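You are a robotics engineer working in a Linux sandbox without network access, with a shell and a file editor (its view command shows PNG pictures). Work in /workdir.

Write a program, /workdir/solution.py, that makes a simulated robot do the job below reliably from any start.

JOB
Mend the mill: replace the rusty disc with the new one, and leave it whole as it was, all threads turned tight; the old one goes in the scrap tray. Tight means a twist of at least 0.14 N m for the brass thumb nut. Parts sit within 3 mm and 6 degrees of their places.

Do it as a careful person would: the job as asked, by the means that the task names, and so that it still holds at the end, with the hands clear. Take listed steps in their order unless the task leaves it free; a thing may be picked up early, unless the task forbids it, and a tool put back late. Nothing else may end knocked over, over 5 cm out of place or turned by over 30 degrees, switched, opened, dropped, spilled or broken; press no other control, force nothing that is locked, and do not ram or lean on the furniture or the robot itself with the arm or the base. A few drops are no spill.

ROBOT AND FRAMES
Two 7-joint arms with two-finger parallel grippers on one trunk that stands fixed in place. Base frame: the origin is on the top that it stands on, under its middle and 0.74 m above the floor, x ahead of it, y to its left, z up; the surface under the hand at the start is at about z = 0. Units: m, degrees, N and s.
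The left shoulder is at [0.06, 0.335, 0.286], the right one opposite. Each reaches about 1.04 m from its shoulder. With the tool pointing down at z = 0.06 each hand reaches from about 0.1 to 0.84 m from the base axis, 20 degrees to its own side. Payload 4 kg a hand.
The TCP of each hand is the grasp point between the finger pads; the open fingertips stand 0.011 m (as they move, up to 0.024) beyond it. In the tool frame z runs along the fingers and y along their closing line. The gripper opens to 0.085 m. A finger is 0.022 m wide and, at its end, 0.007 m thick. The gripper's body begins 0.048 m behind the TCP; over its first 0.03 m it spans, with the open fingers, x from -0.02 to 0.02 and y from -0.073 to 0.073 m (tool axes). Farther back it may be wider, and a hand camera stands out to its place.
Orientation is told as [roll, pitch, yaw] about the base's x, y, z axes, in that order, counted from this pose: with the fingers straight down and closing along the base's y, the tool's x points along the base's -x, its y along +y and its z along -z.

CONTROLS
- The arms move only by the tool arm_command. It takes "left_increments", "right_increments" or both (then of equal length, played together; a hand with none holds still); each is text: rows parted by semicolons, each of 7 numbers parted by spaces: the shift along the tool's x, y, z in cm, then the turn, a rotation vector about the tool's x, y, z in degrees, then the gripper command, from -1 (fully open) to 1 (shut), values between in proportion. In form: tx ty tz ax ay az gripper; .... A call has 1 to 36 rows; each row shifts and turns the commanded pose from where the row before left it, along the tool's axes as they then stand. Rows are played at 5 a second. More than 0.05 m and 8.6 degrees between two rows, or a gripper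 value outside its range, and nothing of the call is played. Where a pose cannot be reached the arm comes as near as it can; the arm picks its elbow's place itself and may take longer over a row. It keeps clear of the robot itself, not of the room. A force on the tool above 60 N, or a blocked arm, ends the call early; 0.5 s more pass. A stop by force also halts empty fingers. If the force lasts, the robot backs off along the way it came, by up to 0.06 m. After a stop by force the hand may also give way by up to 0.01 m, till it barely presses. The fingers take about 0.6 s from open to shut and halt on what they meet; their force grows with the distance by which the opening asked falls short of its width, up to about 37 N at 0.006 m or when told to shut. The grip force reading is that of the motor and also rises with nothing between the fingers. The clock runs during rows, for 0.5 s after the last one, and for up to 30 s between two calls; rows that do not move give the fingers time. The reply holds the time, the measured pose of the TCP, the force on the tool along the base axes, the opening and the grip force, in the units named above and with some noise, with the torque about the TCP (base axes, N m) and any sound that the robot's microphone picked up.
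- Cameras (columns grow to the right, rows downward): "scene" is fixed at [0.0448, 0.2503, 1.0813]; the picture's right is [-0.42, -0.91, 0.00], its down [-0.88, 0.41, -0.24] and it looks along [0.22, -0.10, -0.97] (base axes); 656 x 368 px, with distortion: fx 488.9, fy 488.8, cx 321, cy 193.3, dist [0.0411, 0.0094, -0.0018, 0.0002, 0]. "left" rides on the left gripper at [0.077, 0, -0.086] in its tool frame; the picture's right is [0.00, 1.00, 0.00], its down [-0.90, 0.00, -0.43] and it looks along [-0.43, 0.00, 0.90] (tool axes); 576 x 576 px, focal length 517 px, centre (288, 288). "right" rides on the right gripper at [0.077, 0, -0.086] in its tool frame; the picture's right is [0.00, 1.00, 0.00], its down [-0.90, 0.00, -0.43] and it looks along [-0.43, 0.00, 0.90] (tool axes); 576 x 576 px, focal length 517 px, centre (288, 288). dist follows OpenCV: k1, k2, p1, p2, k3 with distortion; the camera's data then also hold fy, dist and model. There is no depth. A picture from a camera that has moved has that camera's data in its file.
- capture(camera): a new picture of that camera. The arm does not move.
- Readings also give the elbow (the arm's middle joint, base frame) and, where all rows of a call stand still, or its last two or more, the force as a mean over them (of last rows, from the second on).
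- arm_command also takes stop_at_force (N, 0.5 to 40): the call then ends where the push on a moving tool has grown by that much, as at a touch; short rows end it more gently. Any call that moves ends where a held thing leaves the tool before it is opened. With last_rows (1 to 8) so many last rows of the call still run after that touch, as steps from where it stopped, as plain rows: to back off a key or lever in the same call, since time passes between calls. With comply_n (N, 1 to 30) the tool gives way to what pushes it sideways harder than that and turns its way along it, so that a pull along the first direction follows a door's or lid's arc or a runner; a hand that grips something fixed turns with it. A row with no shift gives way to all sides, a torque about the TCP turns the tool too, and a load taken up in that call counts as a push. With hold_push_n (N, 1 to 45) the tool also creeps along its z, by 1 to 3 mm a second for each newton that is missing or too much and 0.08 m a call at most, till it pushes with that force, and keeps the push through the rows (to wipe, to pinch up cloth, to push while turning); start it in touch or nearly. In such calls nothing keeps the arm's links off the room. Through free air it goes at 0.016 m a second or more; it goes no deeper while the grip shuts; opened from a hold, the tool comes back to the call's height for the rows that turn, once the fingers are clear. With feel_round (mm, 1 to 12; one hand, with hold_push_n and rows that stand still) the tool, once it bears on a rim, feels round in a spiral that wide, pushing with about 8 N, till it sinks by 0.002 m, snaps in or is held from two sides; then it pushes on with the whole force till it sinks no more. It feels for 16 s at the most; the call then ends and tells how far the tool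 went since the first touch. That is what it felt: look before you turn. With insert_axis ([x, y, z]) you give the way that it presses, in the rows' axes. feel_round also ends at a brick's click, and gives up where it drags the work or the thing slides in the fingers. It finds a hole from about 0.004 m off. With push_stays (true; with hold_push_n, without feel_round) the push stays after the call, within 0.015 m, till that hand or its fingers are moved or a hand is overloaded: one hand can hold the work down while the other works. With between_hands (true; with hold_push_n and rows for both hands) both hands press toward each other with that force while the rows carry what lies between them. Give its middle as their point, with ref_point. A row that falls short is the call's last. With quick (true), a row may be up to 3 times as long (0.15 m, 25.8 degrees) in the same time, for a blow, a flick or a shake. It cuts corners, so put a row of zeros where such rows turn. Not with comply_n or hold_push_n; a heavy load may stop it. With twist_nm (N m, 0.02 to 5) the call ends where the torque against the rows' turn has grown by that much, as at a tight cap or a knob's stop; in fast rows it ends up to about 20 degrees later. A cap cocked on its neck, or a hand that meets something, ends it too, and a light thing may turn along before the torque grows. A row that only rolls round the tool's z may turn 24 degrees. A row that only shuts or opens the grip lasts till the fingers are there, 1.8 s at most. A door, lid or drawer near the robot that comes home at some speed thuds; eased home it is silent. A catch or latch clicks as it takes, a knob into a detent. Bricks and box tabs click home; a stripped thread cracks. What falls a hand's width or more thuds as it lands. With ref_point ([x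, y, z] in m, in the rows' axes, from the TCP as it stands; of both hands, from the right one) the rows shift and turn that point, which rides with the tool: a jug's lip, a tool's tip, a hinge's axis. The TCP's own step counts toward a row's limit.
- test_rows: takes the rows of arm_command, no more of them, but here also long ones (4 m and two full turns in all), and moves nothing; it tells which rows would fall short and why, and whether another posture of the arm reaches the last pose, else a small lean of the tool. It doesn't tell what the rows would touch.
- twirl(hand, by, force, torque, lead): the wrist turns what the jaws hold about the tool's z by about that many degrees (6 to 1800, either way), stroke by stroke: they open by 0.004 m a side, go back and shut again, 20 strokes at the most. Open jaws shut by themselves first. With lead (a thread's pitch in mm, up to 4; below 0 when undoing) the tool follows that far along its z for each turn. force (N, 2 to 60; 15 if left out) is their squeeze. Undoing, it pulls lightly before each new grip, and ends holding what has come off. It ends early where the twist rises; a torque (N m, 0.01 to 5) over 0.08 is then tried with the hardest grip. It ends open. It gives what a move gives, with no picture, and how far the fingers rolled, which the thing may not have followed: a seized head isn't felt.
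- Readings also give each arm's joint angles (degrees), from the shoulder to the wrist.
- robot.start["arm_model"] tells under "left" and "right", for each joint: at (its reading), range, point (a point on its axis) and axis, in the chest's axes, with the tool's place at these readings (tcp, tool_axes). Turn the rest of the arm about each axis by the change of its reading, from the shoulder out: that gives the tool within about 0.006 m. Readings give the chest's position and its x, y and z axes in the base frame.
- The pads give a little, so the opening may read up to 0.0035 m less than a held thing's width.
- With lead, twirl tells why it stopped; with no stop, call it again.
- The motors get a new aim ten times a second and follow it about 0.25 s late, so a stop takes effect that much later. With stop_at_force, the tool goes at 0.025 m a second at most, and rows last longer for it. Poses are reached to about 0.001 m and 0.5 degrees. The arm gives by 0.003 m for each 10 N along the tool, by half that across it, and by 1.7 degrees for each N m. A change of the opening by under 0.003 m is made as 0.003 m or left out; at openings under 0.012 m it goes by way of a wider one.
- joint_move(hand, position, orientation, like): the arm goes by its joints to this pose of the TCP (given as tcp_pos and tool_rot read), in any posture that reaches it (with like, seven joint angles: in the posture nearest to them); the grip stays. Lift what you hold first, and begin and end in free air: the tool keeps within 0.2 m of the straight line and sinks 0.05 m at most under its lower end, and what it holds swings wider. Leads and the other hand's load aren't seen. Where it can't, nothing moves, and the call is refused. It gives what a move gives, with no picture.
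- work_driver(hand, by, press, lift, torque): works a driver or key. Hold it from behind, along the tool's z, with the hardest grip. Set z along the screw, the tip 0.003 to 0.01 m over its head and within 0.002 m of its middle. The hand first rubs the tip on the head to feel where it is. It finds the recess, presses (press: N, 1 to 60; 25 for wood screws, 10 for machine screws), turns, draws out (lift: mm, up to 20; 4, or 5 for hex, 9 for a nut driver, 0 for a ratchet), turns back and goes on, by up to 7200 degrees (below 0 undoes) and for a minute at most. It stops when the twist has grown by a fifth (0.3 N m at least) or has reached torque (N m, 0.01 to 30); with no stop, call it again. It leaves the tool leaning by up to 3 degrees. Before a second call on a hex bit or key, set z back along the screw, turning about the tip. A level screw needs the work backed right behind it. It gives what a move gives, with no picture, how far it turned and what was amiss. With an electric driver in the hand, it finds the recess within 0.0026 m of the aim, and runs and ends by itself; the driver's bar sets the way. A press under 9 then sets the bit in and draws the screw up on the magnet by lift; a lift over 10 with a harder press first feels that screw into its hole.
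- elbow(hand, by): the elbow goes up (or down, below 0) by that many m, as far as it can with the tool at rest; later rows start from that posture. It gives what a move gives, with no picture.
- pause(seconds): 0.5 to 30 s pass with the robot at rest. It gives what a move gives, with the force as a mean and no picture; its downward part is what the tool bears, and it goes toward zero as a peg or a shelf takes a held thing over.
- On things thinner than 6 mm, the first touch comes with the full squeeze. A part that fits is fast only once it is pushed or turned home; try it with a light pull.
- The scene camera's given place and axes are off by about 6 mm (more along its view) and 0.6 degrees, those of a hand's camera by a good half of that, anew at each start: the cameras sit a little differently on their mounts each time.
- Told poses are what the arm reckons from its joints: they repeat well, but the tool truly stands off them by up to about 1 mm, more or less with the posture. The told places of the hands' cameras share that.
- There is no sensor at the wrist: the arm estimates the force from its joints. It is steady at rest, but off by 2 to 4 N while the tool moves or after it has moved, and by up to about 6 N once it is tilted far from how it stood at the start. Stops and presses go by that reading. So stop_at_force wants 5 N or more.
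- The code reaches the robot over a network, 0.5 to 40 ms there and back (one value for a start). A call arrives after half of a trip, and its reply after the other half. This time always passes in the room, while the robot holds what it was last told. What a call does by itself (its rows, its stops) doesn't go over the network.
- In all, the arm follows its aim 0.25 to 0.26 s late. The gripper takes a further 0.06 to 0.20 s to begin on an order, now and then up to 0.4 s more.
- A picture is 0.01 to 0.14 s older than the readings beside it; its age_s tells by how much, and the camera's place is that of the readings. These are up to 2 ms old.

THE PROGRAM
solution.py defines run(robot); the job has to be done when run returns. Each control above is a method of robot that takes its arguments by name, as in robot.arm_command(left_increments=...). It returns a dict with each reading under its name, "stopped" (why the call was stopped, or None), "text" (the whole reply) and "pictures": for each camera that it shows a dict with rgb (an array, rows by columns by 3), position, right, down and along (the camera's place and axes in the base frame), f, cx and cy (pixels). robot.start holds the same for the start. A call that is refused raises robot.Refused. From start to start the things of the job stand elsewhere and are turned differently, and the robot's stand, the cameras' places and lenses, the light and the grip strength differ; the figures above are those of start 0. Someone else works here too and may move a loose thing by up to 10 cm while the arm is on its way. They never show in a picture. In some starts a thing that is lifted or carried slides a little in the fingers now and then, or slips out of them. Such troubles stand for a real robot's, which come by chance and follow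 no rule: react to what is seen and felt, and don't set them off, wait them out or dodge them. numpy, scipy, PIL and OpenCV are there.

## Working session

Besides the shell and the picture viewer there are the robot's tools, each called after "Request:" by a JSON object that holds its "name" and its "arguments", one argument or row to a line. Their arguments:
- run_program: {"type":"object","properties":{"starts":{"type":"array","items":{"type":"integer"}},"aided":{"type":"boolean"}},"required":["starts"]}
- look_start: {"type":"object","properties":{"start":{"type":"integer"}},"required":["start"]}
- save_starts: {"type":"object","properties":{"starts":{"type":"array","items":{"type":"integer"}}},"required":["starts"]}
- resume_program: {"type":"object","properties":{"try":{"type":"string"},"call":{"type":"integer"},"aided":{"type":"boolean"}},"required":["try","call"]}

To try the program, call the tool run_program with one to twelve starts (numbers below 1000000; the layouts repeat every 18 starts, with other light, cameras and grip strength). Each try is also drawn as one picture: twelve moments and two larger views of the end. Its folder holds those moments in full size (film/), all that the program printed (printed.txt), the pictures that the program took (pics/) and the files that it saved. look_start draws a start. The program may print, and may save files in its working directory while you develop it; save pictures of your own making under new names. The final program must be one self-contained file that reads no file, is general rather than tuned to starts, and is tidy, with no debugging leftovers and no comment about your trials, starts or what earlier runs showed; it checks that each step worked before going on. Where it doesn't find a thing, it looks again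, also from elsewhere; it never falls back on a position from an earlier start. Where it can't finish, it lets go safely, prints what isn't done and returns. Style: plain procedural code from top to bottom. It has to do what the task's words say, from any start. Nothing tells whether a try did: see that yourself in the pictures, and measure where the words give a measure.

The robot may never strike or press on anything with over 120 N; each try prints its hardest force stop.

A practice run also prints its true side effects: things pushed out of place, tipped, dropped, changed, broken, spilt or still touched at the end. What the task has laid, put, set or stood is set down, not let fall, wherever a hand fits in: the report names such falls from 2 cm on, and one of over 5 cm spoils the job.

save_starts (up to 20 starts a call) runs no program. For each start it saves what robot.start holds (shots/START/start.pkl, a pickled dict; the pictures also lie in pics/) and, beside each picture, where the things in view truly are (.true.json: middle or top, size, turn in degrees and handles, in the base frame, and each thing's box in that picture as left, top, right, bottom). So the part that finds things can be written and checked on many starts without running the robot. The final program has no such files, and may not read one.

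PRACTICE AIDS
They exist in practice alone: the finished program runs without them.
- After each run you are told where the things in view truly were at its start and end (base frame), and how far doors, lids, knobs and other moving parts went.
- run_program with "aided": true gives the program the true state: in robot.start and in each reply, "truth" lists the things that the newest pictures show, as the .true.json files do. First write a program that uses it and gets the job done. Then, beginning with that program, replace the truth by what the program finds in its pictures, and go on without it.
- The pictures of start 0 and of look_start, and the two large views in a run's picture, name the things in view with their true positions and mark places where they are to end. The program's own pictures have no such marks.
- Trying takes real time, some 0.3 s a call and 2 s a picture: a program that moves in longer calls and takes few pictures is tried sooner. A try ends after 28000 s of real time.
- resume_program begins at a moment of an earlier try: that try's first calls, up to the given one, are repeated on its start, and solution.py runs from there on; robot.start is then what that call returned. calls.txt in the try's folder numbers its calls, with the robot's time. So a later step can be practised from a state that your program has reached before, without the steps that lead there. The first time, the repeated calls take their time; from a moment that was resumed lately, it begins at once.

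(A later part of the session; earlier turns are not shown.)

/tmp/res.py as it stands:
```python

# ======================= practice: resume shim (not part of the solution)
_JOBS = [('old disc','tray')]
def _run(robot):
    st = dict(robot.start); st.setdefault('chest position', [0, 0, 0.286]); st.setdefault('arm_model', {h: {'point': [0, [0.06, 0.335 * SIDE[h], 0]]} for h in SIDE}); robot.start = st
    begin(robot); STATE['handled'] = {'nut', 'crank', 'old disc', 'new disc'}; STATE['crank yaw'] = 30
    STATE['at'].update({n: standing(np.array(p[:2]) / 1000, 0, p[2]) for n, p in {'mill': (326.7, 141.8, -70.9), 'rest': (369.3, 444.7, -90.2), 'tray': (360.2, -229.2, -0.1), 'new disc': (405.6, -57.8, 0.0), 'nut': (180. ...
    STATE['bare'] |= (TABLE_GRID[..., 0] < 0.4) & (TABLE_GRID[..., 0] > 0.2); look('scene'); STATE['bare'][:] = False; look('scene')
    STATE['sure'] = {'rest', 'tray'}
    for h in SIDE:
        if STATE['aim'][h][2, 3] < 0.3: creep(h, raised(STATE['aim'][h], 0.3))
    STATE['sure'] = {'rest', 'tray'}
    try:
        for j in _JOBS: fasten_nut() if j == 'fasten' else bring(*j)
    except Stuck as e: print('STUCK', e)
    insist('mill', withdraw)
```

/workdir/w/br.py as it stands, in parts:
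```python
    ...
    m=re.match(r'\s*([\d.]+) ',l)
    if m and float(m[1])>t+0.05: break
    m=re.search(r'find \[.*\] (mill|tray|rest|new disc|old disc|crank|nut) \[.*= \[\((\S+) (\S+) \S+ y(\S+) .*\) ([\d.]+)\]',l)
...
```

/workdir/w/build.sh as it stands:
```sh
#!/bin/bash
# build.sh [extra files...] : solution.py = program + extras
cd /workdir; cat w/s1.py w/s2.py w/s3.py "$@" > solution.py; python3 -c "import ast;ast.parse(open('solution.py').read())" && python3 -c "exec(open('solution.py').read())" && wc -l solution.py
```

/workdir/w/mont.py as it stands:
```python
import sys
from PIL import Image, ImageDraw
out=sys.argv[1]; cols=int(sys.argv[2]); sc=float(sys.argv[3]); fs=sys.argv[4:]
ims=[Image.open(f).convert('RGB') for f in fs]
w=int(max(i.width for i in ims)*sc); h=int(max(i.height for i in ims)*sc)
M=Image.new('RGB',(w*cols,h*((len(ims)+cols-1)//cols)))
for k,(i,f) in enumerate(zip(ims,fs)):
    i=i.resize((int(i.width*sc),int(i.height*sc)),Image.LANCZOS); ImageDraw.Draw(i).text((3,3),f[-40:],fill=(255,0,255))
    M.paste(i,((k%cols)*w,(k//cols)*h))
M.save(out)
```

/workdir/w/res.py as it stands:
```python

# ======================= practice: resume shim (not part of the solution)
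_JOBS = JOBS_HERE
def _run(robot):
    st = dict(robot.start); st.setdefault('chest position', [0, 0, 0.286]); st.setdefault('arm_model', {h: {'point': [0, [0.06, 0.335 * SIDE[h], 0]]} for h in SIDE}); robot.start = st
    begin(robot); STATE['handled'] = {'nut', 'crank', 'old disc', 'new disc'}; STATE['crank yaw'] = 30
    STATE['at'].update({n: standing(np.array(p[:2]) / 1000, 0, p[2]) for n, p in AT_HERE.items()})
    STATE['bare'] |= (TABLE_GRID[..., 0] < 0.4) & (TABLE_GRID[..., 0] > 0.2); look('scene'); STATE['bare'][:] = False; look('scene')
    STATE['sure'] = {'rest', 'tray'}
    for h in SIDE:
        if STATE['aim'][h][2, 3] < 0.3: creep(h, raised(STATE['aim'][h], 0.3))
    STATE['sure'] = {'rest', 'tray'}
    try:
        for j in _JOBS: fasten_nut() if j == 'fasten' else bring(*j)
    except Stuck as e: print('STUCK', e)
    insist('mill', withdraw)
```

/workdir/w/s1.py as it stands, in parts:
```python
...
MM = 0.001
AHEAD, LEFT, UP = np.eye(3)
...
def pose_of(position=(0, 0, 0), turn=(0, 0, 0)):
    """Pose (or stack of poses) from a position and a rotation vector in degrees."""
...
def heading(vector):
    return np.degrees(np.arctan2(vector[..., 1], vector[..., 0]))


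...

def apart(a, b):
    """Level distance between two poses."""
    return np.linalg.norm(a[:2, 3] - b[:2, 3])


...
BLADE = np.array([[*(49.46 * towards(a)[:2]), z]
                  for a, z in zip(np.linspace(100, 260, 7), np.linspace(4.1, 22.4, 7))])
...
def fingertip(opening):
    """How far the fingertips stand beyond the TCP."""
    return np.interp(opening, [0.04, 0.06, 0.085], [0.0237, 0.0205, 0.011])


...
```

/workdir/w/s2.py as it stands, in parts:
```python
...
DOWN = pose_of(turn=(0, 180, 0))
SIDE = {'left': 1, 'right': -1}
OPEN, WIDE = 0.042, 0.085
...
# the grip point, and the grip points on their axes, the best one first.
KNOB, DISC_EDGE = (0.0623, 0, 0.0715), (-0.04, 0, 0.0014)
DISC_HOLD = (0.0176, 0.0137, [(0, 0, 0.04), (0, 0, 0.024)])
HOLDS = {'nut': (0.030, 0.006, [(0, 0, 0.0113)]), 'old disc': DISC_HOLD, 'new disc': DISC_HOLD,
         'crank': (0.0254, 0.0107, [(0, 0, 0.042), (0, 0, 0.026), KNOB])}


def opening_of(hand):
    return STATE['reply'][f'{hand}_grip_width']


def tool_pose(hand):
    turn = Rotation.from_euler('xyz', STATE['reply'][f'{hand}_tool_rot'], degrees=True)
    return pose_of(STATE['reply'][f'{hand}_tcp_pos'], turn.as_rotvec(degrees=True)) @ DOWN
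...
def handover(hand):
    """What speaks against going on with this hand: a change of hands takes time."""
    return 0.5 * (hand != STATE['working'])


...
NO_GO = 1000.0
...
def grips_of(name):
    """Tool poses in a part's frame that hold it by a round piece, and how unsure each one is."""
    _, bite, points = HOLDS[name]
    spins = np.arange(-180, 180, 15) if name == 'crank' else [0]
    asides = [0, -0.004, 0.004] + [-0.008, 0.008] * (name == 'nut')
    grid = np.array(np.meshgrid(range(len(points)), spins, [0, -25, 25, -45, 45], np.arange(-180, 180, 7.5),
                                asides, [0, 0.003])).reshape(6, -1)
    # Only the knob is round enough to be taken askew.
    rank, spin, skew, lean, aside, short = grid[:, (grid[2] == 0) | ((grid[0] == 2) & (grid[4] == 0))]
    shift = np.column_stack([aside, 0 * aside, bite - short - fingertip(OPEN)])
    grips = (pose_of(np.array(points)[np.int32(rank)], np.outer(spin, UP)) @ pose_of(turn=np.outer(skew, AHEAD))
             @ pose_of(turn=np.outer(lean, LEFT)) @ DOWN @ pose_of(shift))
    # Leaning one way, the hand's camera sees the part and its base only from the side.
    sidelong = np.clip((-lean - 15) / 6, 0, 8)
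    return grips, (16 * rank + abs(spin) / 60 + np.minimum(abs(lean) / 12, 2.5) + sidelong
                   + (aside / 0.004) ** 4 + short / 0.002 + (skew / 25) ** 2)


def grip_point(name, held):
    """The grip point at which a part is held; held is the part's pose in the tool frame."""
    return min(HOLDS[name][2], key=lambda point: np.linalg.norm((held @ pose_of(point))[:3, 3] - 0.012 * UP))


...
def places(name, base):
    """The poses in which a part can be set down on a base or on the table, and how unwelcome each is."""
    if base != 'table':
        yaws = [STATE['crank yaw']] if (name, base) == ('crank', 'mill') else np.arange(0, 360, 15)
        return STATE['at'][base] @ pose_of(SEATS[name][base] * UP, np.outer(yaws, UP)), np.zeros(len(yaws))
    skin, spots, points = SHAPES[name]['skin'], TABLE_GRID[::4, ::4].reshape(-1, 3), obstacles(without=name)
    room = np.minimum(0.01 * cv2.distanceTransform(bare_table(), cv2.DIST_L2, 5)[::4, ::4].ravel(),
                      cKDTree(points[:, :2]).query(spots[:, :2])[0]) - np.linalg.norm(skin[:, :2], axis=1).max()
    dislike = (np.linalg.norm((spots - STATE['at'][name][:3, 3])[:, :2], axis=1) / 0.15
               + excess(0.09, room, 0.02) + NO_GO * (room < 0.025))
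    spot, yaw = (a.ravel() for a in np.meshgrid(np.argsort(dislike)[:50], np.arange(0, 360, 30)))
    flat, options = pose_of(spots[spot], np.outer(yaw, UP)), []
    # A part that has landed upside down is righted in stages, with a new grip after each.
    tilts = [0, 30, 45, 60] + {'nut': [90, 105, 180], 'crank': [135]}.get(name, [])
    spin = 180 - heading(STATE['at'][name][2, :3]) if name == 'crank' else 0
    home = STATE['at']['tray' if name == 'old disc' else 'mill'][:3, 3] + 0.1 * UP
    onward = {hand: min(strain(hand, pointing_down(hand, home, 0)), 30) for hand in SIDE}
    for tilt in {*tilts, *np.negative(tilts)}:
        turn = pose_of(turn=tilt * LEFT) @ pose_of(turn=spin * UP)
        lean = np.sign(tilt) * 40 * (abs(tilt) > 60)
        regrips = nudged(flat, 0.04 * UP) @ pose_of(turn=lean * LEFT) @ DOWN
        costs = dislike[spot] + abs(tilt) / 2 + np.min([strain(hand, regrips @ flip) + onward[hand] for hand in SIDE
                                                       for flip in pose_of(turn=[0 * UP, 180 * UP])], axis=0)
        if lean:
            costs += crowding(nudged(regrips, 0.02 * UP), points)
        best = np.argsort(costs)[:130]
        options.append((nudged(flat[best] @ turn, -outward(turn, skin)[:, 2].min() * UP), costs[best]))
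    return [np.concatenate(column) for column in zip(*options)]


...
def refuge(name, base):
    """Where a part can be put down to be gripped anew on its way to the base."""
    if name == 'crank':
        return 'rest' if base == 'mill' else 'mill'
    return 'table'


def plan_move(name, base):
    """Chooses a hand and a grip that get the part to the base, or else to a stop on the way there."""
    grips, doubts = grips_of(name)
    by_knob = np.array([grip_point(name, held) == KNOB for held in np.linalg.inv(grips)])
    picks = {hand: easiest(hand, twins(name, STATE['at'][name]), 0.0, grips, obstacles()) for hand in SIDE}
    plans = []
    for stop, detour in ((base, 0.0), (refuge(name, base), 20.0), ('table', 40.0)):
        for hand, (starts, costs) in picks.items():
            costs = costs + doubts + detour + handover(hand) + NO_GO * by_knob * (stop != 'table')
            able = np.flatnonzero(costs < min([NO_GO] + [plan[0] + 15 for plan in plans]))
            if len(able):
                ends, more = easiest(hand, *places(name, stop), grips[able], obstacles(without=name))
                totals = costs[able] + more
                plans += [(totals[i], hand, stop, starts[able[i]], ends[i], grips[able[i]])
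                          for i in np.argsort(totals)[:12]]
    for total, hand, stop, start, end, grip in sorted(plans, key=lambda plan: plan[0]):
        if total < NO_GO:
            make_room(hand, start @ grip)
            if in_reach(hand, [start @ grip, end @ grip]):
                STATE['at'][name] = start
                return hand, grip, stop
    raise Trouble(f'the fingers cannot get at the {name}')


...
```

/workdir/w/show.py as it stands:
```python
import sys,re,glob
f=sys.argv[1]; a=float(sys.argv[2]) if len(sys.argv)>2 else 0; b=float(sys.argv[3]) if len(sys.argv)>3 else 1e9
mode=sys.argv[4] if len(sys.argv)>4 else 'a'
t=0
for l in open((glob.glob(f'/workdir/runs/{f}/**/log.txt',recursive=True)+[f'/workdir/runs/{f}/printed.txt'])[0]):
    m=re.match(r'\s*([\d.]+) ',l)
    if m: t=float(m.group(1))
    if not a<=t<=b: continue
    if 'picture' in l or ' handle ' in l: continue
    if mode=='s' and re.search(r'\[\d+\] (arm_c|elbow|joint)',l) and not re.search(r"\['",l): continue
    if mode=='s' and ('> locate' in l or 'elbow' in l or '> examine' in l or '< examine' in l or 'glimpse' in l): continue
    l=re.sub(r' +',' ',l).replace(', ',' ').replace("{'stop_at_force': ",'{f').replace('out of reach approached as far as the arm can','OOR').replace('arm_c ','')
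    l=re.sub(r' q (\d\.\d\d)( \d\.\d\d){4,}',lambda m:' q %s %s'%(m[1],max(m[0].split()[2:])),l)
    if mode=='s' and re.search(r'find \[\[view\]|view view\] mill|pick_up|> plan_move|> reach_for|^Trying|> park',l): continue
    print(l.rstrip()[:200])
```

```bash
cd /workdir; python3 w/show.py 039_start1 0 2000 a | sed -n '/pick_up/,$p' | cut -c1-200 | head -70
```

```text
 726.9 > pick_up [old disc tray]
 726.9 > reach_for [right old disc (-50.4 0.0 -4.6 y90.0 t60.0)]
 726.9 > examine_mill [right [0.326 0.141 0. ]]
 726.9 > park [left (297.3 89.8 334.8 y61.0 t170.0)]
 748.4 [41] joint l 1 [490.1 135.6 255.1] [0.2 -0.3 -131.8] F [-1.3 -0.2 1.5] w 0.0851 q [23 24 0 84 0 70 -72] e [221 264 667]
 751.0 [42] joint l 1 [451.6 301.2 317.3] [0.2 -0.1 -148.2] F [0.3 -0.5 -1.6] w 0.0851 q [5 11 1 91 0 76 -35] e [146 328 698]
 753.5 [43] joint l 1 [353.5 412.6 380.0] [0.1 0.2 -164.8] F [1.1 -0.1 -0.1] w 0.0851 q [-7 -1 8 94 0 86 0] e [48 334 705]
 754.8 [44] r 1 [362.4 -334.8 380.3] [-0.3 0.0 -179.8] F [-1.2 -0.1 1.1] w 0.0851 q [10 -2 11 94 0 86 1] e [47 -337 705]
 758.3 [45] joint r 1 [401.2 -134.9 357.0] [4.0 2.9 -94.5] F [-1.0 -0.7 2.7] w 0.0851 q [28 7 -1 89 0 78 55] e [111 -309 703]
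 761.8 [46] joint r 1 [297.0 90.4 334.6] [9.4 -3.4 -9.3] F [-0.4 -0.6 3.3] w 0.0851 q [59 16 -1 82 0 70 110] e [124 -231 690]
 768.1 [48] joint r 1 [297.1 90.1 334.4] [0.0 10.0 -118.8] F [-1.5 -1.6 1.1] w 0.0851 q [60 16 0 82 0 70 1] e [122 -228 690]
 774.4 [50] joint r 1 [297.3 90.0 334.5] [-9.5 -3.2 131.4] F [0.1 0.8 3.3] w 0.0851 q [61 16 2 82 0 70 -108] e [120 -228 690]
 776.2 [52] joint r 1 [308.6 109.8 206.5] [-9.5 -3.2 131.4] F [-1.2 -2.0 3.0] w 0.0851 q [61 25 1 94 0 50 -108] e [148 -175 666]
 782.5 [54] joint r 1 [308.0 109.5 206.2] [-0.1 9.8 -118.8] F [-1.0 0.7 3.1] w 0.0851 q [59 25 0 94 0 50 1] e [154 -178 666]
 788.8 [56] joint r 1 [307.6 109.9 206.7] [9.6 -3.3 -9.2] F [1.4 0.5 4.2] w 0.0851 q [58 25 -2 94 1 50 109] e [158 -181 667]
 788.8 - calibrate [[view view view view view view] arr(11200 4 4)] = True [4.44 1.54 0.05] [ 0.18 0.25 -0.01] 3.2s
 788.8 - find [[view view view view view view] mill [0.326 0.141 0. ] 0.15] = [(326.9 141.8 -0.0 y0.0 t0.0) 0.994] TRUE c(316 185 59) y-71.0 t0 z[0.0 0.118]
 788.8 < examine_mill = [(326.9 141.8 -0.0 y-70.8 t0.0) 0.994] 5.5s
 803.3 [58] joint r 1 [422.7 -79.2 158.5] [-11.0 -8.4 130.8] F [-0.5 1.5 3.1] w 0.0851 q [27 22 0 110 -17 39 -64] e [205 -261 674]
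 805.0 [59] r 1 [422.7 -79.2 158.6] [-11.1 -8.4 130.8] F [-0.5 1.3 3.2] w 0.0425 q [27 22 0 110 -17 39 -64] e [205 -261 674]
 805.9 [60] r 2 {f10} [422.7 -79.2 158.6] [-11.1 -8.4 130.8] F [-0.6 1.4 3.2] w 0.0425 q [27 22 0 110 -17 39 -64] e [205 -261 674]
 805.9 - track [view old disc 0.25] = True (445.4 -36.1 40.4 y50.4 t130.4) q 0.70 s0.75 TRUE c(430 -47 25) y131.0 t131 z[-0.038 0.088]
 810.6 [62] r 18 {f10} [427.2 -60.0 80.8] [-11.0 -8.4 130.8] F [-0.6 -1.0 3.7] w 0.0425 q [27 32 -2 113 -20 26 -61] e [263 -230 641]
 811.5 [63] r 2 {f10} [427.3 -59.9 81.0] [-11.1 -8.4 130.8] F [-0.6 -0.8 3.5] w 0.0425 q [27 32 -2 113 -20 26 -61] e [263 -230 641]
 812.6 [64] r 1 [431.1 -58.1 87.7] [-12.7 -8.4 130.7] F [2.5 -1.5 14.2] w 0.0117 q [26 31 -2 113 -21 25 -60] e [258 -235 643]
 812.6 < pick_up = table 6.2s
 812.6 > locate [table]
 812.6 > set_down [table]
 816.7 [65] r 18 {f10} [427.0 -60.3 163.9] [-10.9 -8.5 130.7] F [1.9 -1.7 1.9] w 0.0029 q [30 23 1 107 -17 40 -66] e [206 -249 672]
 817.5 [66] joint r 1 [426.9 -60.3 163.6] [-10.9 -8.5 130.7] F [2.0 -1.5 1.9] w 0.0029 q [30 23 1 108 -17 40 -66] e [206 -249 672]
 817.5 - measure_load [view old disc] = None (432.3 -48.0 117.5 y84.0 t101.8) held(1.0 -3.1 47.9 y-158.1 t88.8) q 0.70 0.78 TRUE c(411 -62 109) y131.0 t101 z[0.045 0.174]
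 820.2 [68] r 6 {f10} [426.7 -59.8 186.0] [-10.9 -8.5 130.7] F [-0.9 0.2 1.6] w 0.0029 q [30 21 2 106 -16 44 -68] e [195 -256 678]
 822.1 [69] joint r 1 [448.6 -96.5 185.4] [9.6 2.5 159.6] F [-1.6 0.6 1.0] w 0.0029 q [36 30 1 89 7 66 -59] e [235 -205 647]
 824.0 [70] joint r 1 [514.8 -128.1 185.7] [34.8 5.1 -171.6] F [-1.1 -0.1 -0.7] w 0.0029 q [42 41 0 78 31 78 -47] e [269 -143 598]
 826.0 [71] joint r 1 [596.6 -106.6 185.4] [61.4 0.5 -146.8] F [-0.7 1.0 0.2] w 0.0029 q [49 55 0 72 57 83 -40] e [288 -70 526]
 826.0 - measure_load [view old disc] = None (622.9 -139.9 158.7 y-54.7 t30.7) held(3.5 -3.2 49.9 y-49.2 t88.1) q 0.22 0.69 TRUE c(629 -160 179) y-149.0 t29 z[0.131 0.226]
 832.9 [73] r 27 {f10} [597.5 -104.3 57.8] [62.1 -2.9 -150.1] F [-1.7 -1.0 0.0] w 0.0029 q [49 70 1 64 55 82 -44] e [322 -32 424]
 834.2 [74] r 4 {f6} [597.1 -103.5 50.4] [62.6 -2.9 -150.2] F [-1.1 -0.1 3.5] w 0.0029 q [49 71 0 63 56 83 -45] e [326 -31 416]
 835.3 [75] r 1 [597.0 -104.1 48.4] [61.9 -3.1 -150.2] F [-1.3 -2.5 -0.8] w 0.042 q [48 71 0 63 56 83 -45] e [327 -33 417]
 839.2 [76] r 17 {f10} [563.4 -41.9 86.7] [61.9 -3.1 -150.2] F [-1.9 -0.7 0.4] w 0.042 q [54 71 -1 56 53 92 -41] e [296 -10 422]
 839.2 > locate [mill]
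 839.2 > locate [tray]
 839.2 > locate [old disc]
 839.2 > examine [old disc (620.0 -140.0 26.2 y-60.0 t30.0)]
 840.9 [78] r 1 [563.4 -42.0 86.4] [61.9 -3.1 -150.2] F [-2.1 -0.7 0.4] w 0.0851 q [54 71 -1 56 53 92 -41] e [296 -9 422]
 847.3 [79] r 29 {f10} [563.4 -41.5 222.1] [61.9 -3.1 -150.2] F [-2.0 -0.1 -1.6] w 0.0851 q [54 59 0 55 53 99 -31] e [273 -36 499]
 849.2 [80] joint r 1 [573.0 -97.3 222.5] [39.9 14.1 175.3] F [-0.1 -0.1 0.6] w 0.0851 q [42 53 0 51 35 97 -54] e [312 -104 535]
 851.2 [81] joint r 1 [587.8 -123.0 222.1] [14.8 15.0 131.5] F [-1.8 -2.3 0.7] w 0.0851 q [31 48 1 52 16 91 -81] e [329 -171 566]
 853.3 [82] joint r 1 [620.1 -140.7 222.5] [0.2 0.1 89.2] F [-2.1 -1.6 1.7] w 0.0851 q [19 42 1 59 0 78 -108] e [330 -241 596]
 859.6 [84] joint r 1 [620.1 -140.0 186.5] [-0.1 -0.1 -160.8] F [-1.3 0.2 1.4] w 0.0851 q [18 43 0 63 0 72 0] e [338 -242 589]
 865.9 [86] joint r 1 [619.9 -140.0 186.1] [0.2 0.0 -50.7] F [-0.4 -0.7 2.2] w 0.0851 q [17 43 -2 63 1 72 109] e [339 -248 590]
 865.9 - find [[view view view] old disc [ 0.62 -0.14 0.026] 0.15] = [(619.8 -147.1 0.0 y0.0 t0.0) 0.78] TRUE c(620 -148 25) y-154.0 t0 z[0.0 0.05]
 865.9 < examine = [(619.8 -147.1 0.0 y0.0 t0.0) 0.78]
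 865.9 > pick_up [old disc tray]
 865.9 > plan_move [old disc tray]
 865.9 < plan_move = [right (-0.0 0.0 49.7 y180.0 t180.0) tray]
 865.9 > reach_for [right old disc (-0.0 0.0 49.7 y180.0 t180.0)]
 873.8 [89] joint r 1 [619.5 -147.8 129.9] [-0.1 0.0 -165.1] F [-2.9 -0.4 2.4] w 0.0851 q [17 46 0 69 0 64 -3] e [352 -241 575]
 875.0 [90] r 1 [619.9 -147.5 129.8] [-0.1 0.0 -165.1] F [-0.4 0.8 3.4] w 0.0425 q [17 46 0 69 0 64 -3] e [353 -242 574]
 875.9 [91] r 2 {f10} [619.8 -147.4 129.5] [-0.1 0.0 -165.1] F [-0.3 0.9 3.3] w 0.0425 q [17 46 0 69 0 64 -3] e [353 -242 574]
 875.9 - track [view old disc 0.25] = True (619.7 -147.3 0.0 y-165.0 t0.0) q 0.77 TRUE c(620 -148 25) y-154.0 t0 z[0.0 0.05]
 880.0 [93] r 18 {f10} [619.1 -147.5 49.6] [-0.1 0.0 -165.1] F [-0.2 -1.4 1.7] w 0.0425 q [17 52 0 73 0 54 -3] e [378 -234 543]
 880.0 - track [view old disc 0.25] = True (619.7 -147.0 0.0 y-165.0 t0.0) q 0.81 TRUE c(620 -148 25) y-154.0 t0 z[0.0 0.05]
 881.0 [95] r 2 {f10} [619.3 -147.5 50.0] [-0.1 0.0 -165.1] F [-0.3 -1.4 1.6] w 0.0425 q [17 52 0 73 0 54 -3] e [378 -234 543]
 882.1 [96] r 1 [620.3 -147.0 50.1] [-0.1 0.0 -165.1] F [-1.2 -1.8 1.3] w 0.0176 q [17 52 0 73 0 54 -3] e [379 -233 542]
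 882.1 < pick_up = tray
 882.1 > locate [tray]
 882.1 > set_down [tray]
 885.5 [97] r 14 {f10} [619.8 -147.1 112.4] [-0.1 0.0 -165.1] F [0.0 -1.0 0.4] w 0.0176 q [17 47 0 70 0 62 -3] e [357 -239 568]
 886.2 [98] joint r 1 [619.7 -147.1 112.1] [-0.1 0.0 -165.1] F [0.0 -0.9 0.5] w 0.0176 q [17 47 0 70 0 62 -3] e [357 -239 568]
```

```bash
cd /workdir; sed -i 's/if m and float(m\[1\])>t+0.05: break/if m and float(m[1])>t+4: break/' w/br.py; python3 w/br.py 038_start2 697.1 "[('old disc','tray')]"
```

```text
1650 solution.py
251 {'mill': (305.9, 162.8, -112.2), 'new disc': (398.4, -71.5, 0.0), 'tray': (359.9, -229.3, 90.0), 'rest': (369.3, 445.9, -89.8), 'nut': (220.0, -20.5, -30.0), 'crank': (368.3, 446.5, -120.5), 'old disc': (349.0, 75.0, 0)}
```

Request:
{"name": "resume_program", "arguments": {
  "try": "038_start2",
  "call": 251,
  "aided": true
}}

```text
start 2: the program ran to its end; ended at 877 s after 63 calls; force stops 0; side effects: none; picture: runs/040_start2/film.png
truly, at the start (base frame, m): food mill bowl middle [0.328, 0.206, 0.059], turned -112.0 degrees; new disc middle [0.401, -0.061, 0.025], turned -90.0 degrees; mill crank middle [0.303, 0.154, 0.098], turned -112.0 degrees; brass thumb nut middle [0.307, 0.166, 0.116], turned -112.0 degrees; rusty disc middle [0.307, 0.166, 0.075], turned -112.0 degrees; scrap tray top [0.36, -0.23, 0.004], turned -90.0 degrees; crank rest middle [0.37, 0.445, 0.03], turned -90.0 degrees; leaflet middle [0.654, 0.079, 0.133], turned -86.0 degrees; scrap tray middle [0.36, -0.23, 0.011], turned -90.0 degrees
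truly, at the end (base frame, m): food mill bowl middle [0.328, 0.202, 0.059], turned -112.0 degrees; new disc middle [0.406, -0.074, 0.025], turned -88.0 degrees; mill crank middle [0.363, 0.434, 0.058], turned -120.0 degrees; brass thumb nut middle [0.221, -0.022, 0.009], turned 120.0 degrees; rusty disc middle [0.361, -0.229, 0.029], turned -7.0 degrees; scrap tray top [0.36, -0.23, 0.004], turned -90.0 degrees; crank rest middle [0.37, 0.445, 0.03], turned -90.0 degrees; scrap tray middle [0.36, -0.23, 0.011], turned -90.0 degrees
```

```bash
cd /workdir; python3 w/show.py 040_start2 0 2000 s | cut -c1-200 | tail -20; python3 w/br.py 038_start6 388.1 "[('crank','rest')]"
```

```text
 702.5 > bring [old disc tray]
 741.1 - calibrate [[view view view view view view] arr(11200 4 4)] = True [ 1.7 -1.09 -4.06] [ 0.12 -0.12 0.02] 2.4s
 759.7 - find [[view view view] old disc [0.349 0.075 0. ] 0.15] = [(348.2 76.3 0.0 y0.0 t0.0) 0.584] TRUE c(349 75 25) y-83.0 t0 z[0.0 0.05] 17.3s
 784.9 < plan_move = [right (-3.3 0.0 52.2 y180.0 t165.0) tray]
 820.0 - calibrate [[view view view view view view] arr(11200 4 4)] = True [ 0.7 -5.04 -3.57] [-0.11 0.23 -0.04] 2.8s
 838.6 - track [view old disc 0.25] = True (348.4 76.3 0.0 y120.0 t0.0) q 0.82 TRUE c(349 75 25) y-83.0 t0 z[0.0 0.05]
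 842.6 - track [view old disc 0.25] = True (348.8 76.1 0.0 y120.0 t0.0) q 0.88 TRUE c(349 75 25) y-83.0 t0 z[0.0 0.05]
 848.1 > set_down [tray]
 854.2 - measure_load [view old disc] = None (361.1 21.0 115.2 y120.4 t0.1) held(7.0 0.9 53.9 y179.5 t165.0) q 0.40 0.89 TRUE c(362 20 140) y-83.0 t0 z[0.115 0.165]
 860.8 - measure_load [view old disc] = None (358.0 -229.1 118.7 y-166.7 t0.1) held(5.6 0.4 54.7 y-178.7 t165.1) q 0.74 0.87 TRUE c(359 -229 144) y-8.0 t0 z[0.119 0.169]
 868.6 [58] r 10 {f6} [367.9 -226.6 58.0] [0.0 -15.0 -163.9] F [-0.8 -0.3 1.9] w 0.0164 q [17 35 -1 113 0 45 -2] e [296 -262 628] ['stopped in row 10 (right hand): the force on the tool changed by as 
 873.8 - track [view tray 0.45] = True (360.1 -229.5 0.0 y89.9 t0.0) q 0.85 TRUE c(360 -230 11) y-90.0 t0 z[0.0 0.022]
 873.8 - track [view old disc] = True (360.1 -229.1 4.0 y-165.1 t0.0) q 0.80 TRUE c(361 -229 29) y-7.0 t0 z[0.004 0.054]
 873.8 > withdraw []
1650 solution.py
145 {'mill': (237.6, 175.8, -86.5), 'new disc': (296.1, -8.2, 0.0), 'tray': (306.0, -185.2, 90.4), 'rest': (321.4, 495.7, 89.9), 'nut': (500.4, 500.0, 90.0), 'crank': (330.0, 323.0, 0)}
```

Request:
{"name": "resume_program", "arguments": {
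  "try": "038_start6",
  "call": 145,
  "aided": true
}}

```text
start 6: the program ran to its end; ended at 705 s after 81 calls; force stops 0; side effects: none; picture: runs/041_start6/film.png
truly, at the start (base frame, m): food mill bowl middle [0.238, 0.222, 0.059], turned -86.0 degrees; new disc middle [0.299, -0.001, 0.025], turned -80.0 degrees; mill crank middle [0.238, 0.164, 0.098], turned -86.0 degrees; brass thumb nut middle [0.237, 0.177, 0.116], turned -86.0 degrees; rusty disc middle [0.237, 0.177, 0.075], turned -86.0 degrees; scrap tray top [0.31, -0.18, 0.004], turned -90.0 degrees; crank rest middle [0.32, 0.495, 0.03], turned -90.0 degrees; leaflet middle [0.496, 0.151, 0.133], turned -84.0 degrees; scrap tray middle [0.31, -0.18, 0.011], turned -90.0 degrees
truly, at the end (base frame, m): food mill bowl middle [0.238, 0.222, 0.059], turned -87.0 degrees; new disc middle [0.299, -0.001, 0.025], turned -80.0 degrees; mill crank middle [0.321, 0.313, 0.019], turned -117.0 degrees; brass thumb nut middle [0.498, 0.5, 0.009], turned -120.0 degrees; rusty disc middle [0.237, 0.177, 0.075], turned -86.0 degrees; scrap tray top [0.31, -0.18, 0.004], turned -90.0 degrees; leaflet middle [0.498, 0.15, 0.133], turned -84.0 degrees; crank rest middle [0.32, 0.495, 0.03], turned -90.0 degrees; scrap tray middle [0.31, -0.18, 0.011], turned -90.0 degrees
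497 Trying again: the crank slipped out of the fingers.
538 Trying again: the fingers cannot get at the crank.
602 Trying again: the fingers cannot get at the crank.
666 STUCK PRACTICE CUT: the fingers cannot get at the crank
```

```bash
cd /workdir; python3 w/show.py 041_start6 0 3000 s | cut -c1-200 | tail -50
```

```text
 392.8 > bring [crank rest]
 428.0 - calibrate [[view view view view view view] arr(11200 4 4)] = True [ 1.24 -1.21 -5.78] [0.45 0.16 0.22] 2.7s
 449.1 - find [[view view view] crank [0.33 0.323 0. ] 0.15] = [(307.5 353.2 44.9 y-110.9 t129.7) 0.413] TRUE c(330 323 19) y-112.0 t127 z[-0.06 0.098] 42.6s
 449.1 < plan_move = [left (62.4 -11.9 61.3 y-13.7 t49.2) table] 3.3s
 487.6 - track [view crank 0.25] = True (307.1 352.3 44.4 y-111.6 t129.0) q 0.59 s0.64 TRUE c(330 323 19) y-112.0 t127 z[-0.06 0.098]
 494.8 > set_down [table]
 496.7 [34] l 28 {f10} [332.9 269.5 66.6] [4.2 12.3 89.4] F [-0.8 -0.1 -2.9] w 0.0155 q [-5 26 -5 133 -21 26 111] e [246 354 662] ['stopped in row 8 (left hand): the held thing left the tool; the comm
 496.7 > recover [crank the crank slipped out of the fingers]
 537.6 - find [[view view view] crank [0.307 0.353 0.082] 0.15] = [(300.9 345.6 41.8 y-116.2 t127.9) 0.456] TRUE c(321 313 19) y-117.0 t127 z[-0.06 0.098] 29.5s
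 537.6 > recover [crank the fingers cannot get at the crank]
 602.0 - find [[view view view] crank [0.301 0.346 0.042] 0.15] = [(300.7 346.3 44.4 y-115.9 t129.4) 0.448] TRUE c(321 313 19) y-117.0 t127 z[-0.06 0.098] 40.0s
 602.0 > recover [crank the fingers cannot get at the crank]
 666.0 - find [[view view view] crank [0.301 0.346 0.044] 0.15] = [(300.6 346.0 43.1 y-115.8 t129.7) 0.382] TRUE c(321 313 19) y-117.0 t127 z[-0.06 0.098] 40.7s
STUCK PRACTICE CUT: the fingers cannot get at the crank
 666.0 > withdraw []
```

```bash
cd /workdir; python3 w/show.py 041_start6 483 498 a | cut -c1-250; python3 w/mont.py /tmp/m.png 3 0.7 $(ls runs/041_start6/pics/*left.png | sed -n '/0[3-4][0-9]_/p' | tail -9 | head -6)
```

```text
 483.5 [28] l 1 [341.4 288.2 190.1] [5.9 13.4 90.4] F [-1.2 1.4 -2.6] w 0.0415 q [-5 10 0 120 -15 56 105] e [139 343 699]
 487.6 [29] l 18 {f10} [341.5 289.4 108.3] [5.9 13.4 90.4] F [-1.3 0.6 -0.7] w 0.0415 q [-7 21 -2 127 -19 39 111] e [211 355 678]
 487.6 - track [view crank 0.25] = True (307.1 352.3 44.4 y-111.6 t129.0) q 0.59 s0.64 TRUE c(330 323 19) y-112.0 t127 z[-0.06 0.098]
 492.7 [31] l 18 {f10} [332.7 269.2 29.0] [4.3 12.3 89.4] F [-0.5 0.2 -1.7] w 0.0415 q [-7 33 -8 134 -24 18 115] e [290 365 636]
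 493.6 [32] l 2 {f10} [332.8 269.2 29.1] [4.2 12.3 89.4] F [-0.6 0.2 -1.5] w 0.0415 q [-7 33 -8 134 -24 18 115] e [290 365 636]
 494.8 [33] l 1 [332.7 269.2 29.1] [4.3 12.3 89.5] F [-0.8 0.1 -1.5] w 0.0275 q [-7 33 -8 134 -24 18 115] e [290 365 636]
 494.8 < pick_up = table 4.2s
 494.8 > locate [table]
 494.8 > set_down [table]
 496.7 [34] l 28 {f10} [332.9 269.5 66.6] [4.2 12.3 89.4] F [-0.8 -0.1 -2.9] w 0.0155 q [-5 26 -5 133 -21 26 111] e [246 354 662] ['stopped in row 8 (left hand): the held thing left the tool; the comm
 496.7 > recover [crank the crank slipped out of the fingers]
Trying again: the crank slipped out of the fingers.
 497.9 [35] l 1 [332.9 269.5 66.5] [4.2 12.3 89.4] F [-0.8 -0.2 -2.8] w 0.0415 q [-5 26 -5 133 -21 26 111] e [246 354 662]
```

View /tmp/m.png

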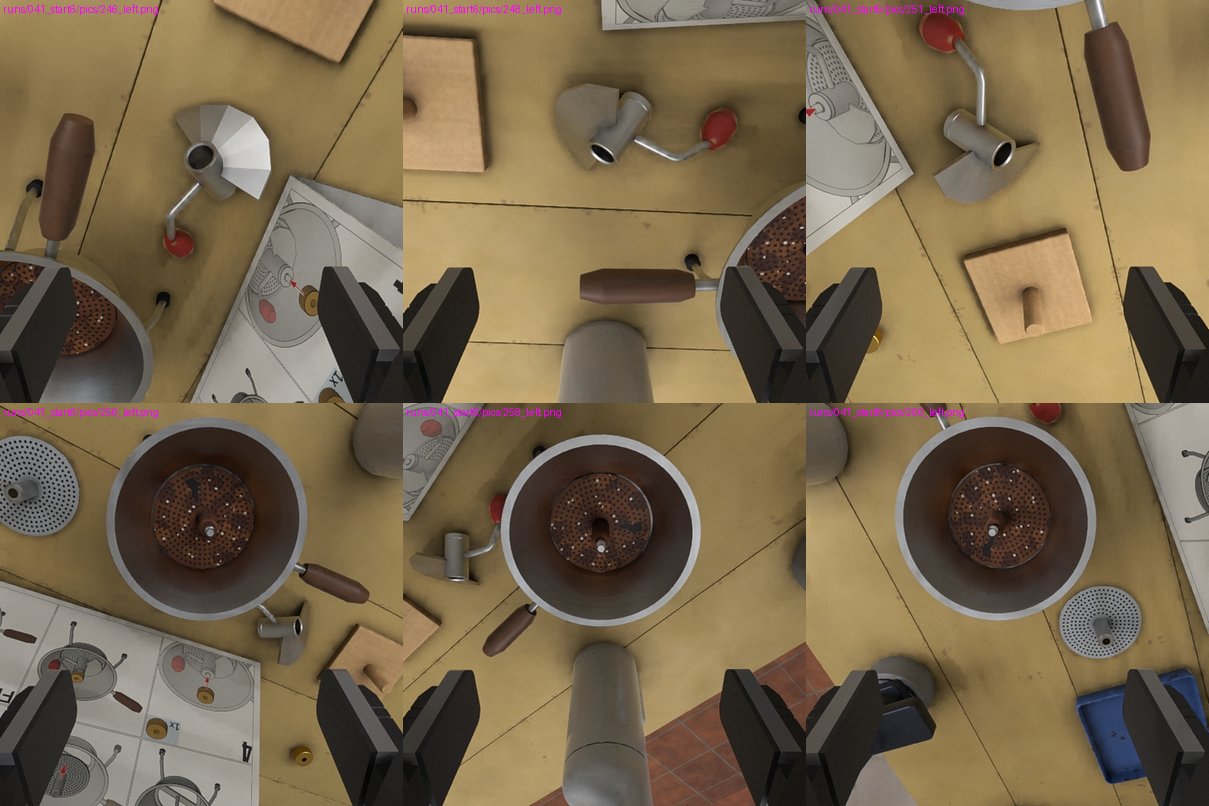

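```bash
cd /workdir; python3 - <<'E'
s=open('w/s2.py').read()
old=s[s.index("KNOB, DISC_EDGE"):s.index("def opening_of")]
new='''DISC_HOLD = (0.0176, 0.0137, [(0, 0, 0.04), (0, 0, 0.024)])
HOLDS = {'nut': (0.030, 0.006, [(0, 0, 0.0113)]), 'old disc': DISC_HOLD, 'new disc': DISC_HOLD,
         'crank': (0.0254, 0.0107, [(0, 0, 0.042), (0, 0, 0.026)])}

# Where the sheet metal of a part can be pinched; x points away from the edge, z across the sheet.
DISC_RIM = pose_of([(-0.04, 0, 0.0014)])
BLADE_RIM = np.array([pose_of((a + b) / 2 * [0.77, 0.77, 1] * MM, (heading(a + b) + 180) * UP) @ pose_of(turn=-10 * AHEAD)
                      for a, b in zip(BLADE, BLADE[1:])])


'''
s=s.replace(old,new)
old=s[s.index("    grid = np.array(np.meshgrid(range(len(points)), spins"):s.index("    # Leaning one way, the hand's camera")]
new='''    rank, spin, lean, aside, short = combinations(range(len(points)), spins, np.arange(-180, 180, 7.5),
                                                  asides, [0, 0.003])
    shift = np.column_stack([aside, 0 * aside, bite - short - fingertip(OPEN)])
    grips = (pose_of(np.array(points)[rank], np.outer(spin, UP)) @ pose_of(turn=np.outer(lean, LEFT))
             @ DOWN @ pose_of(shift))
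'''
s=s.replace(old,new)
s=s.replace(" + short / 0.002 + (skew / 25) ** 2)"," + short / 0.002)")
s=s.replace('''def grip_point(name, held):''','''def pinches_of(name):
    """Tool poses in a part's frame that straddle its sheet metal, and how unsure each one is.

    In between come the grips that these become once the fingers have turned the sheet into their plane.
    """
    rims = BLADE_RIM if name == 'crank' else DISC_RIM
    rim, slant, skew, flip = combinations(range(len(rims)), [0, -25, 25], np.arange(-45, 46, 15), [90, -90])
    grips, squared = (rims[rim] @ pose_of(turn=np.outer(90 + angle, LEFT)) @ pose_of(turn=np.outer(slant, AHEAD))
                      @ pose_of(-0.012 * UP, np.outer(flip, UP)) for angle in (skew, 0 * skew))
    return grips, squared, abs(skew) / 15 + abs(slant) / 25


def grip_point(name, held):''')
s=s.replace("    spot, yaw = (a.ravel() for a in np.meshgrid(np.argsort(dislike)[:50], np.arange(0, 360, 30)))","    spot, yaw = combinations(np.argsort(dislike)[:50], np.arange(0, 360, 30))")
old=s[s.index("def plan_move"):]
new='''def plan_move(name, base):
    """Chooses a hand and a grip that get the part to the base, or else to a stop on the way there.

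    Returns the hand, the stop, the grip and, if that is a pinch, what it becomes as the fingers shut.
    """
    plans = []
    for stop, pinch, detour in ((base, False, 0), (refuge(name, base), False, 20), ('table', False, 40),
                                ('table', True, 36 + NO_GO * (name == 'nut'))):
        grips, *squared, doubts = pinches_of(name) if pinch else grips_of(name)
        for hand in SIDE:
            limit = min([NO_GO] + [plan[0] + 15 for plan in plans]) - detour
            if limit > 0:
                plans += [(cost + detour + handover(hand), hand, stop, *rest) for cost, *rest in ...]
'''
open('/tmp/x','w').write(new)
open('w/s2.py','w').write(s)
s=open('w/s1.py').read()
s=s.replace('''def apart(a, b):''','''def combinations(*choices):
    """Every combination of the choices, as one flat array for each."""
    return [column.ravel() for column in np.meshgrid(*choices)]


def apart(a, b):''')
open('w/s1.py','w').write(s)
E
sed -n '/^def refuge/,$p' w/s2.py | head -50
```

```text
def refuge(name, base):
    """Where a part can be put down to be gripped anew on its way to the base."""
    if name == 'crank':
        return 'rest' if base == 'mill' else 'mill'
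    return 'table'


def plan_move(name, base):
    """Chooses a hand and a grip that get the part to the base, or else to a stop on the way there."""
    grips, doubts = grips_of(name)
    by_knob = np.array([grip_point(name, held) == KNOB for held in np.linalg.inv(grips)])
    picks = {hand: easiest(hand, twins(name, STATE['at'][name]), 0.0, grips, obstacles()) for hand in SIDE}
    plans = []
    for stop, detour in ((base, 0.0), (refuge(name, base), 20.0), ('table', 40.0)):
        for hand, (starts, costs) in picks.items():
            costs = costs + doubts + detour + handover(hand) + NO_GO * by_knob * (stop != 'table')
            able = np.flatnonzero(costs < min([NO_GO] + [plan[0] + 15 for plan in plans]))
            if len(able):
                ends, more = easiest(hand, *places(name, stop), grips[able], obstacles(without=name))
                totals = costs[able] + more
                plans += [(totals[i], hand, stop, starts[able[i]], ends[i], grips[able[i]])
                          for i in np.argsort(totals)[:12]]
    for total, hand, stop, start, end, grip in sorted(plans, key=lambda plan: plan[0]):
        if total < NO_GO:
            make_room(hand, start @ grip)
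            if in_reach(hand, [start @ grip, end @ grip]):
                STATE['at'][name] = start
                return hand, grip, stop
    raise Trouble(f'the fingers cannot get at the {name}')


def plan_pinch(name):
    """Chooses a hand and a grip that straddle the upper edge of a disc that lies upside down.

    Also returns the grip that this becomes once the shut fingers have turned the disc into their plane.
    """
    skew, flip = (a.ravel() for a in np.meshgrid([0, 15, 30, 45], [90, -90]))
    grips, squared = (pose_of(DISC_EDGE, np.outer(90 - angle, LEFT)) @ pose_of(-0.012 * UP, np.outer(flip, UP))
                      for angle in (skew, 0 * skew))
    plans = []
    for hand in SIDE:
        starts, costs = easiest(hand, twins(name, STATE['at'][name]), 0.0, grips, obstacles())
        plans += zip(costs + skew / 15 + handover(hand), [hand] * len(grips), starts, grips, squared)
    total, hand, STATE['at'][name], grip, square = min(plans, key=lambda plan: plan[0])
    if total >= NO_GO:
        raise Trouble(f'the fingers cannot get at the {name}')
    return hand, grip, square
```

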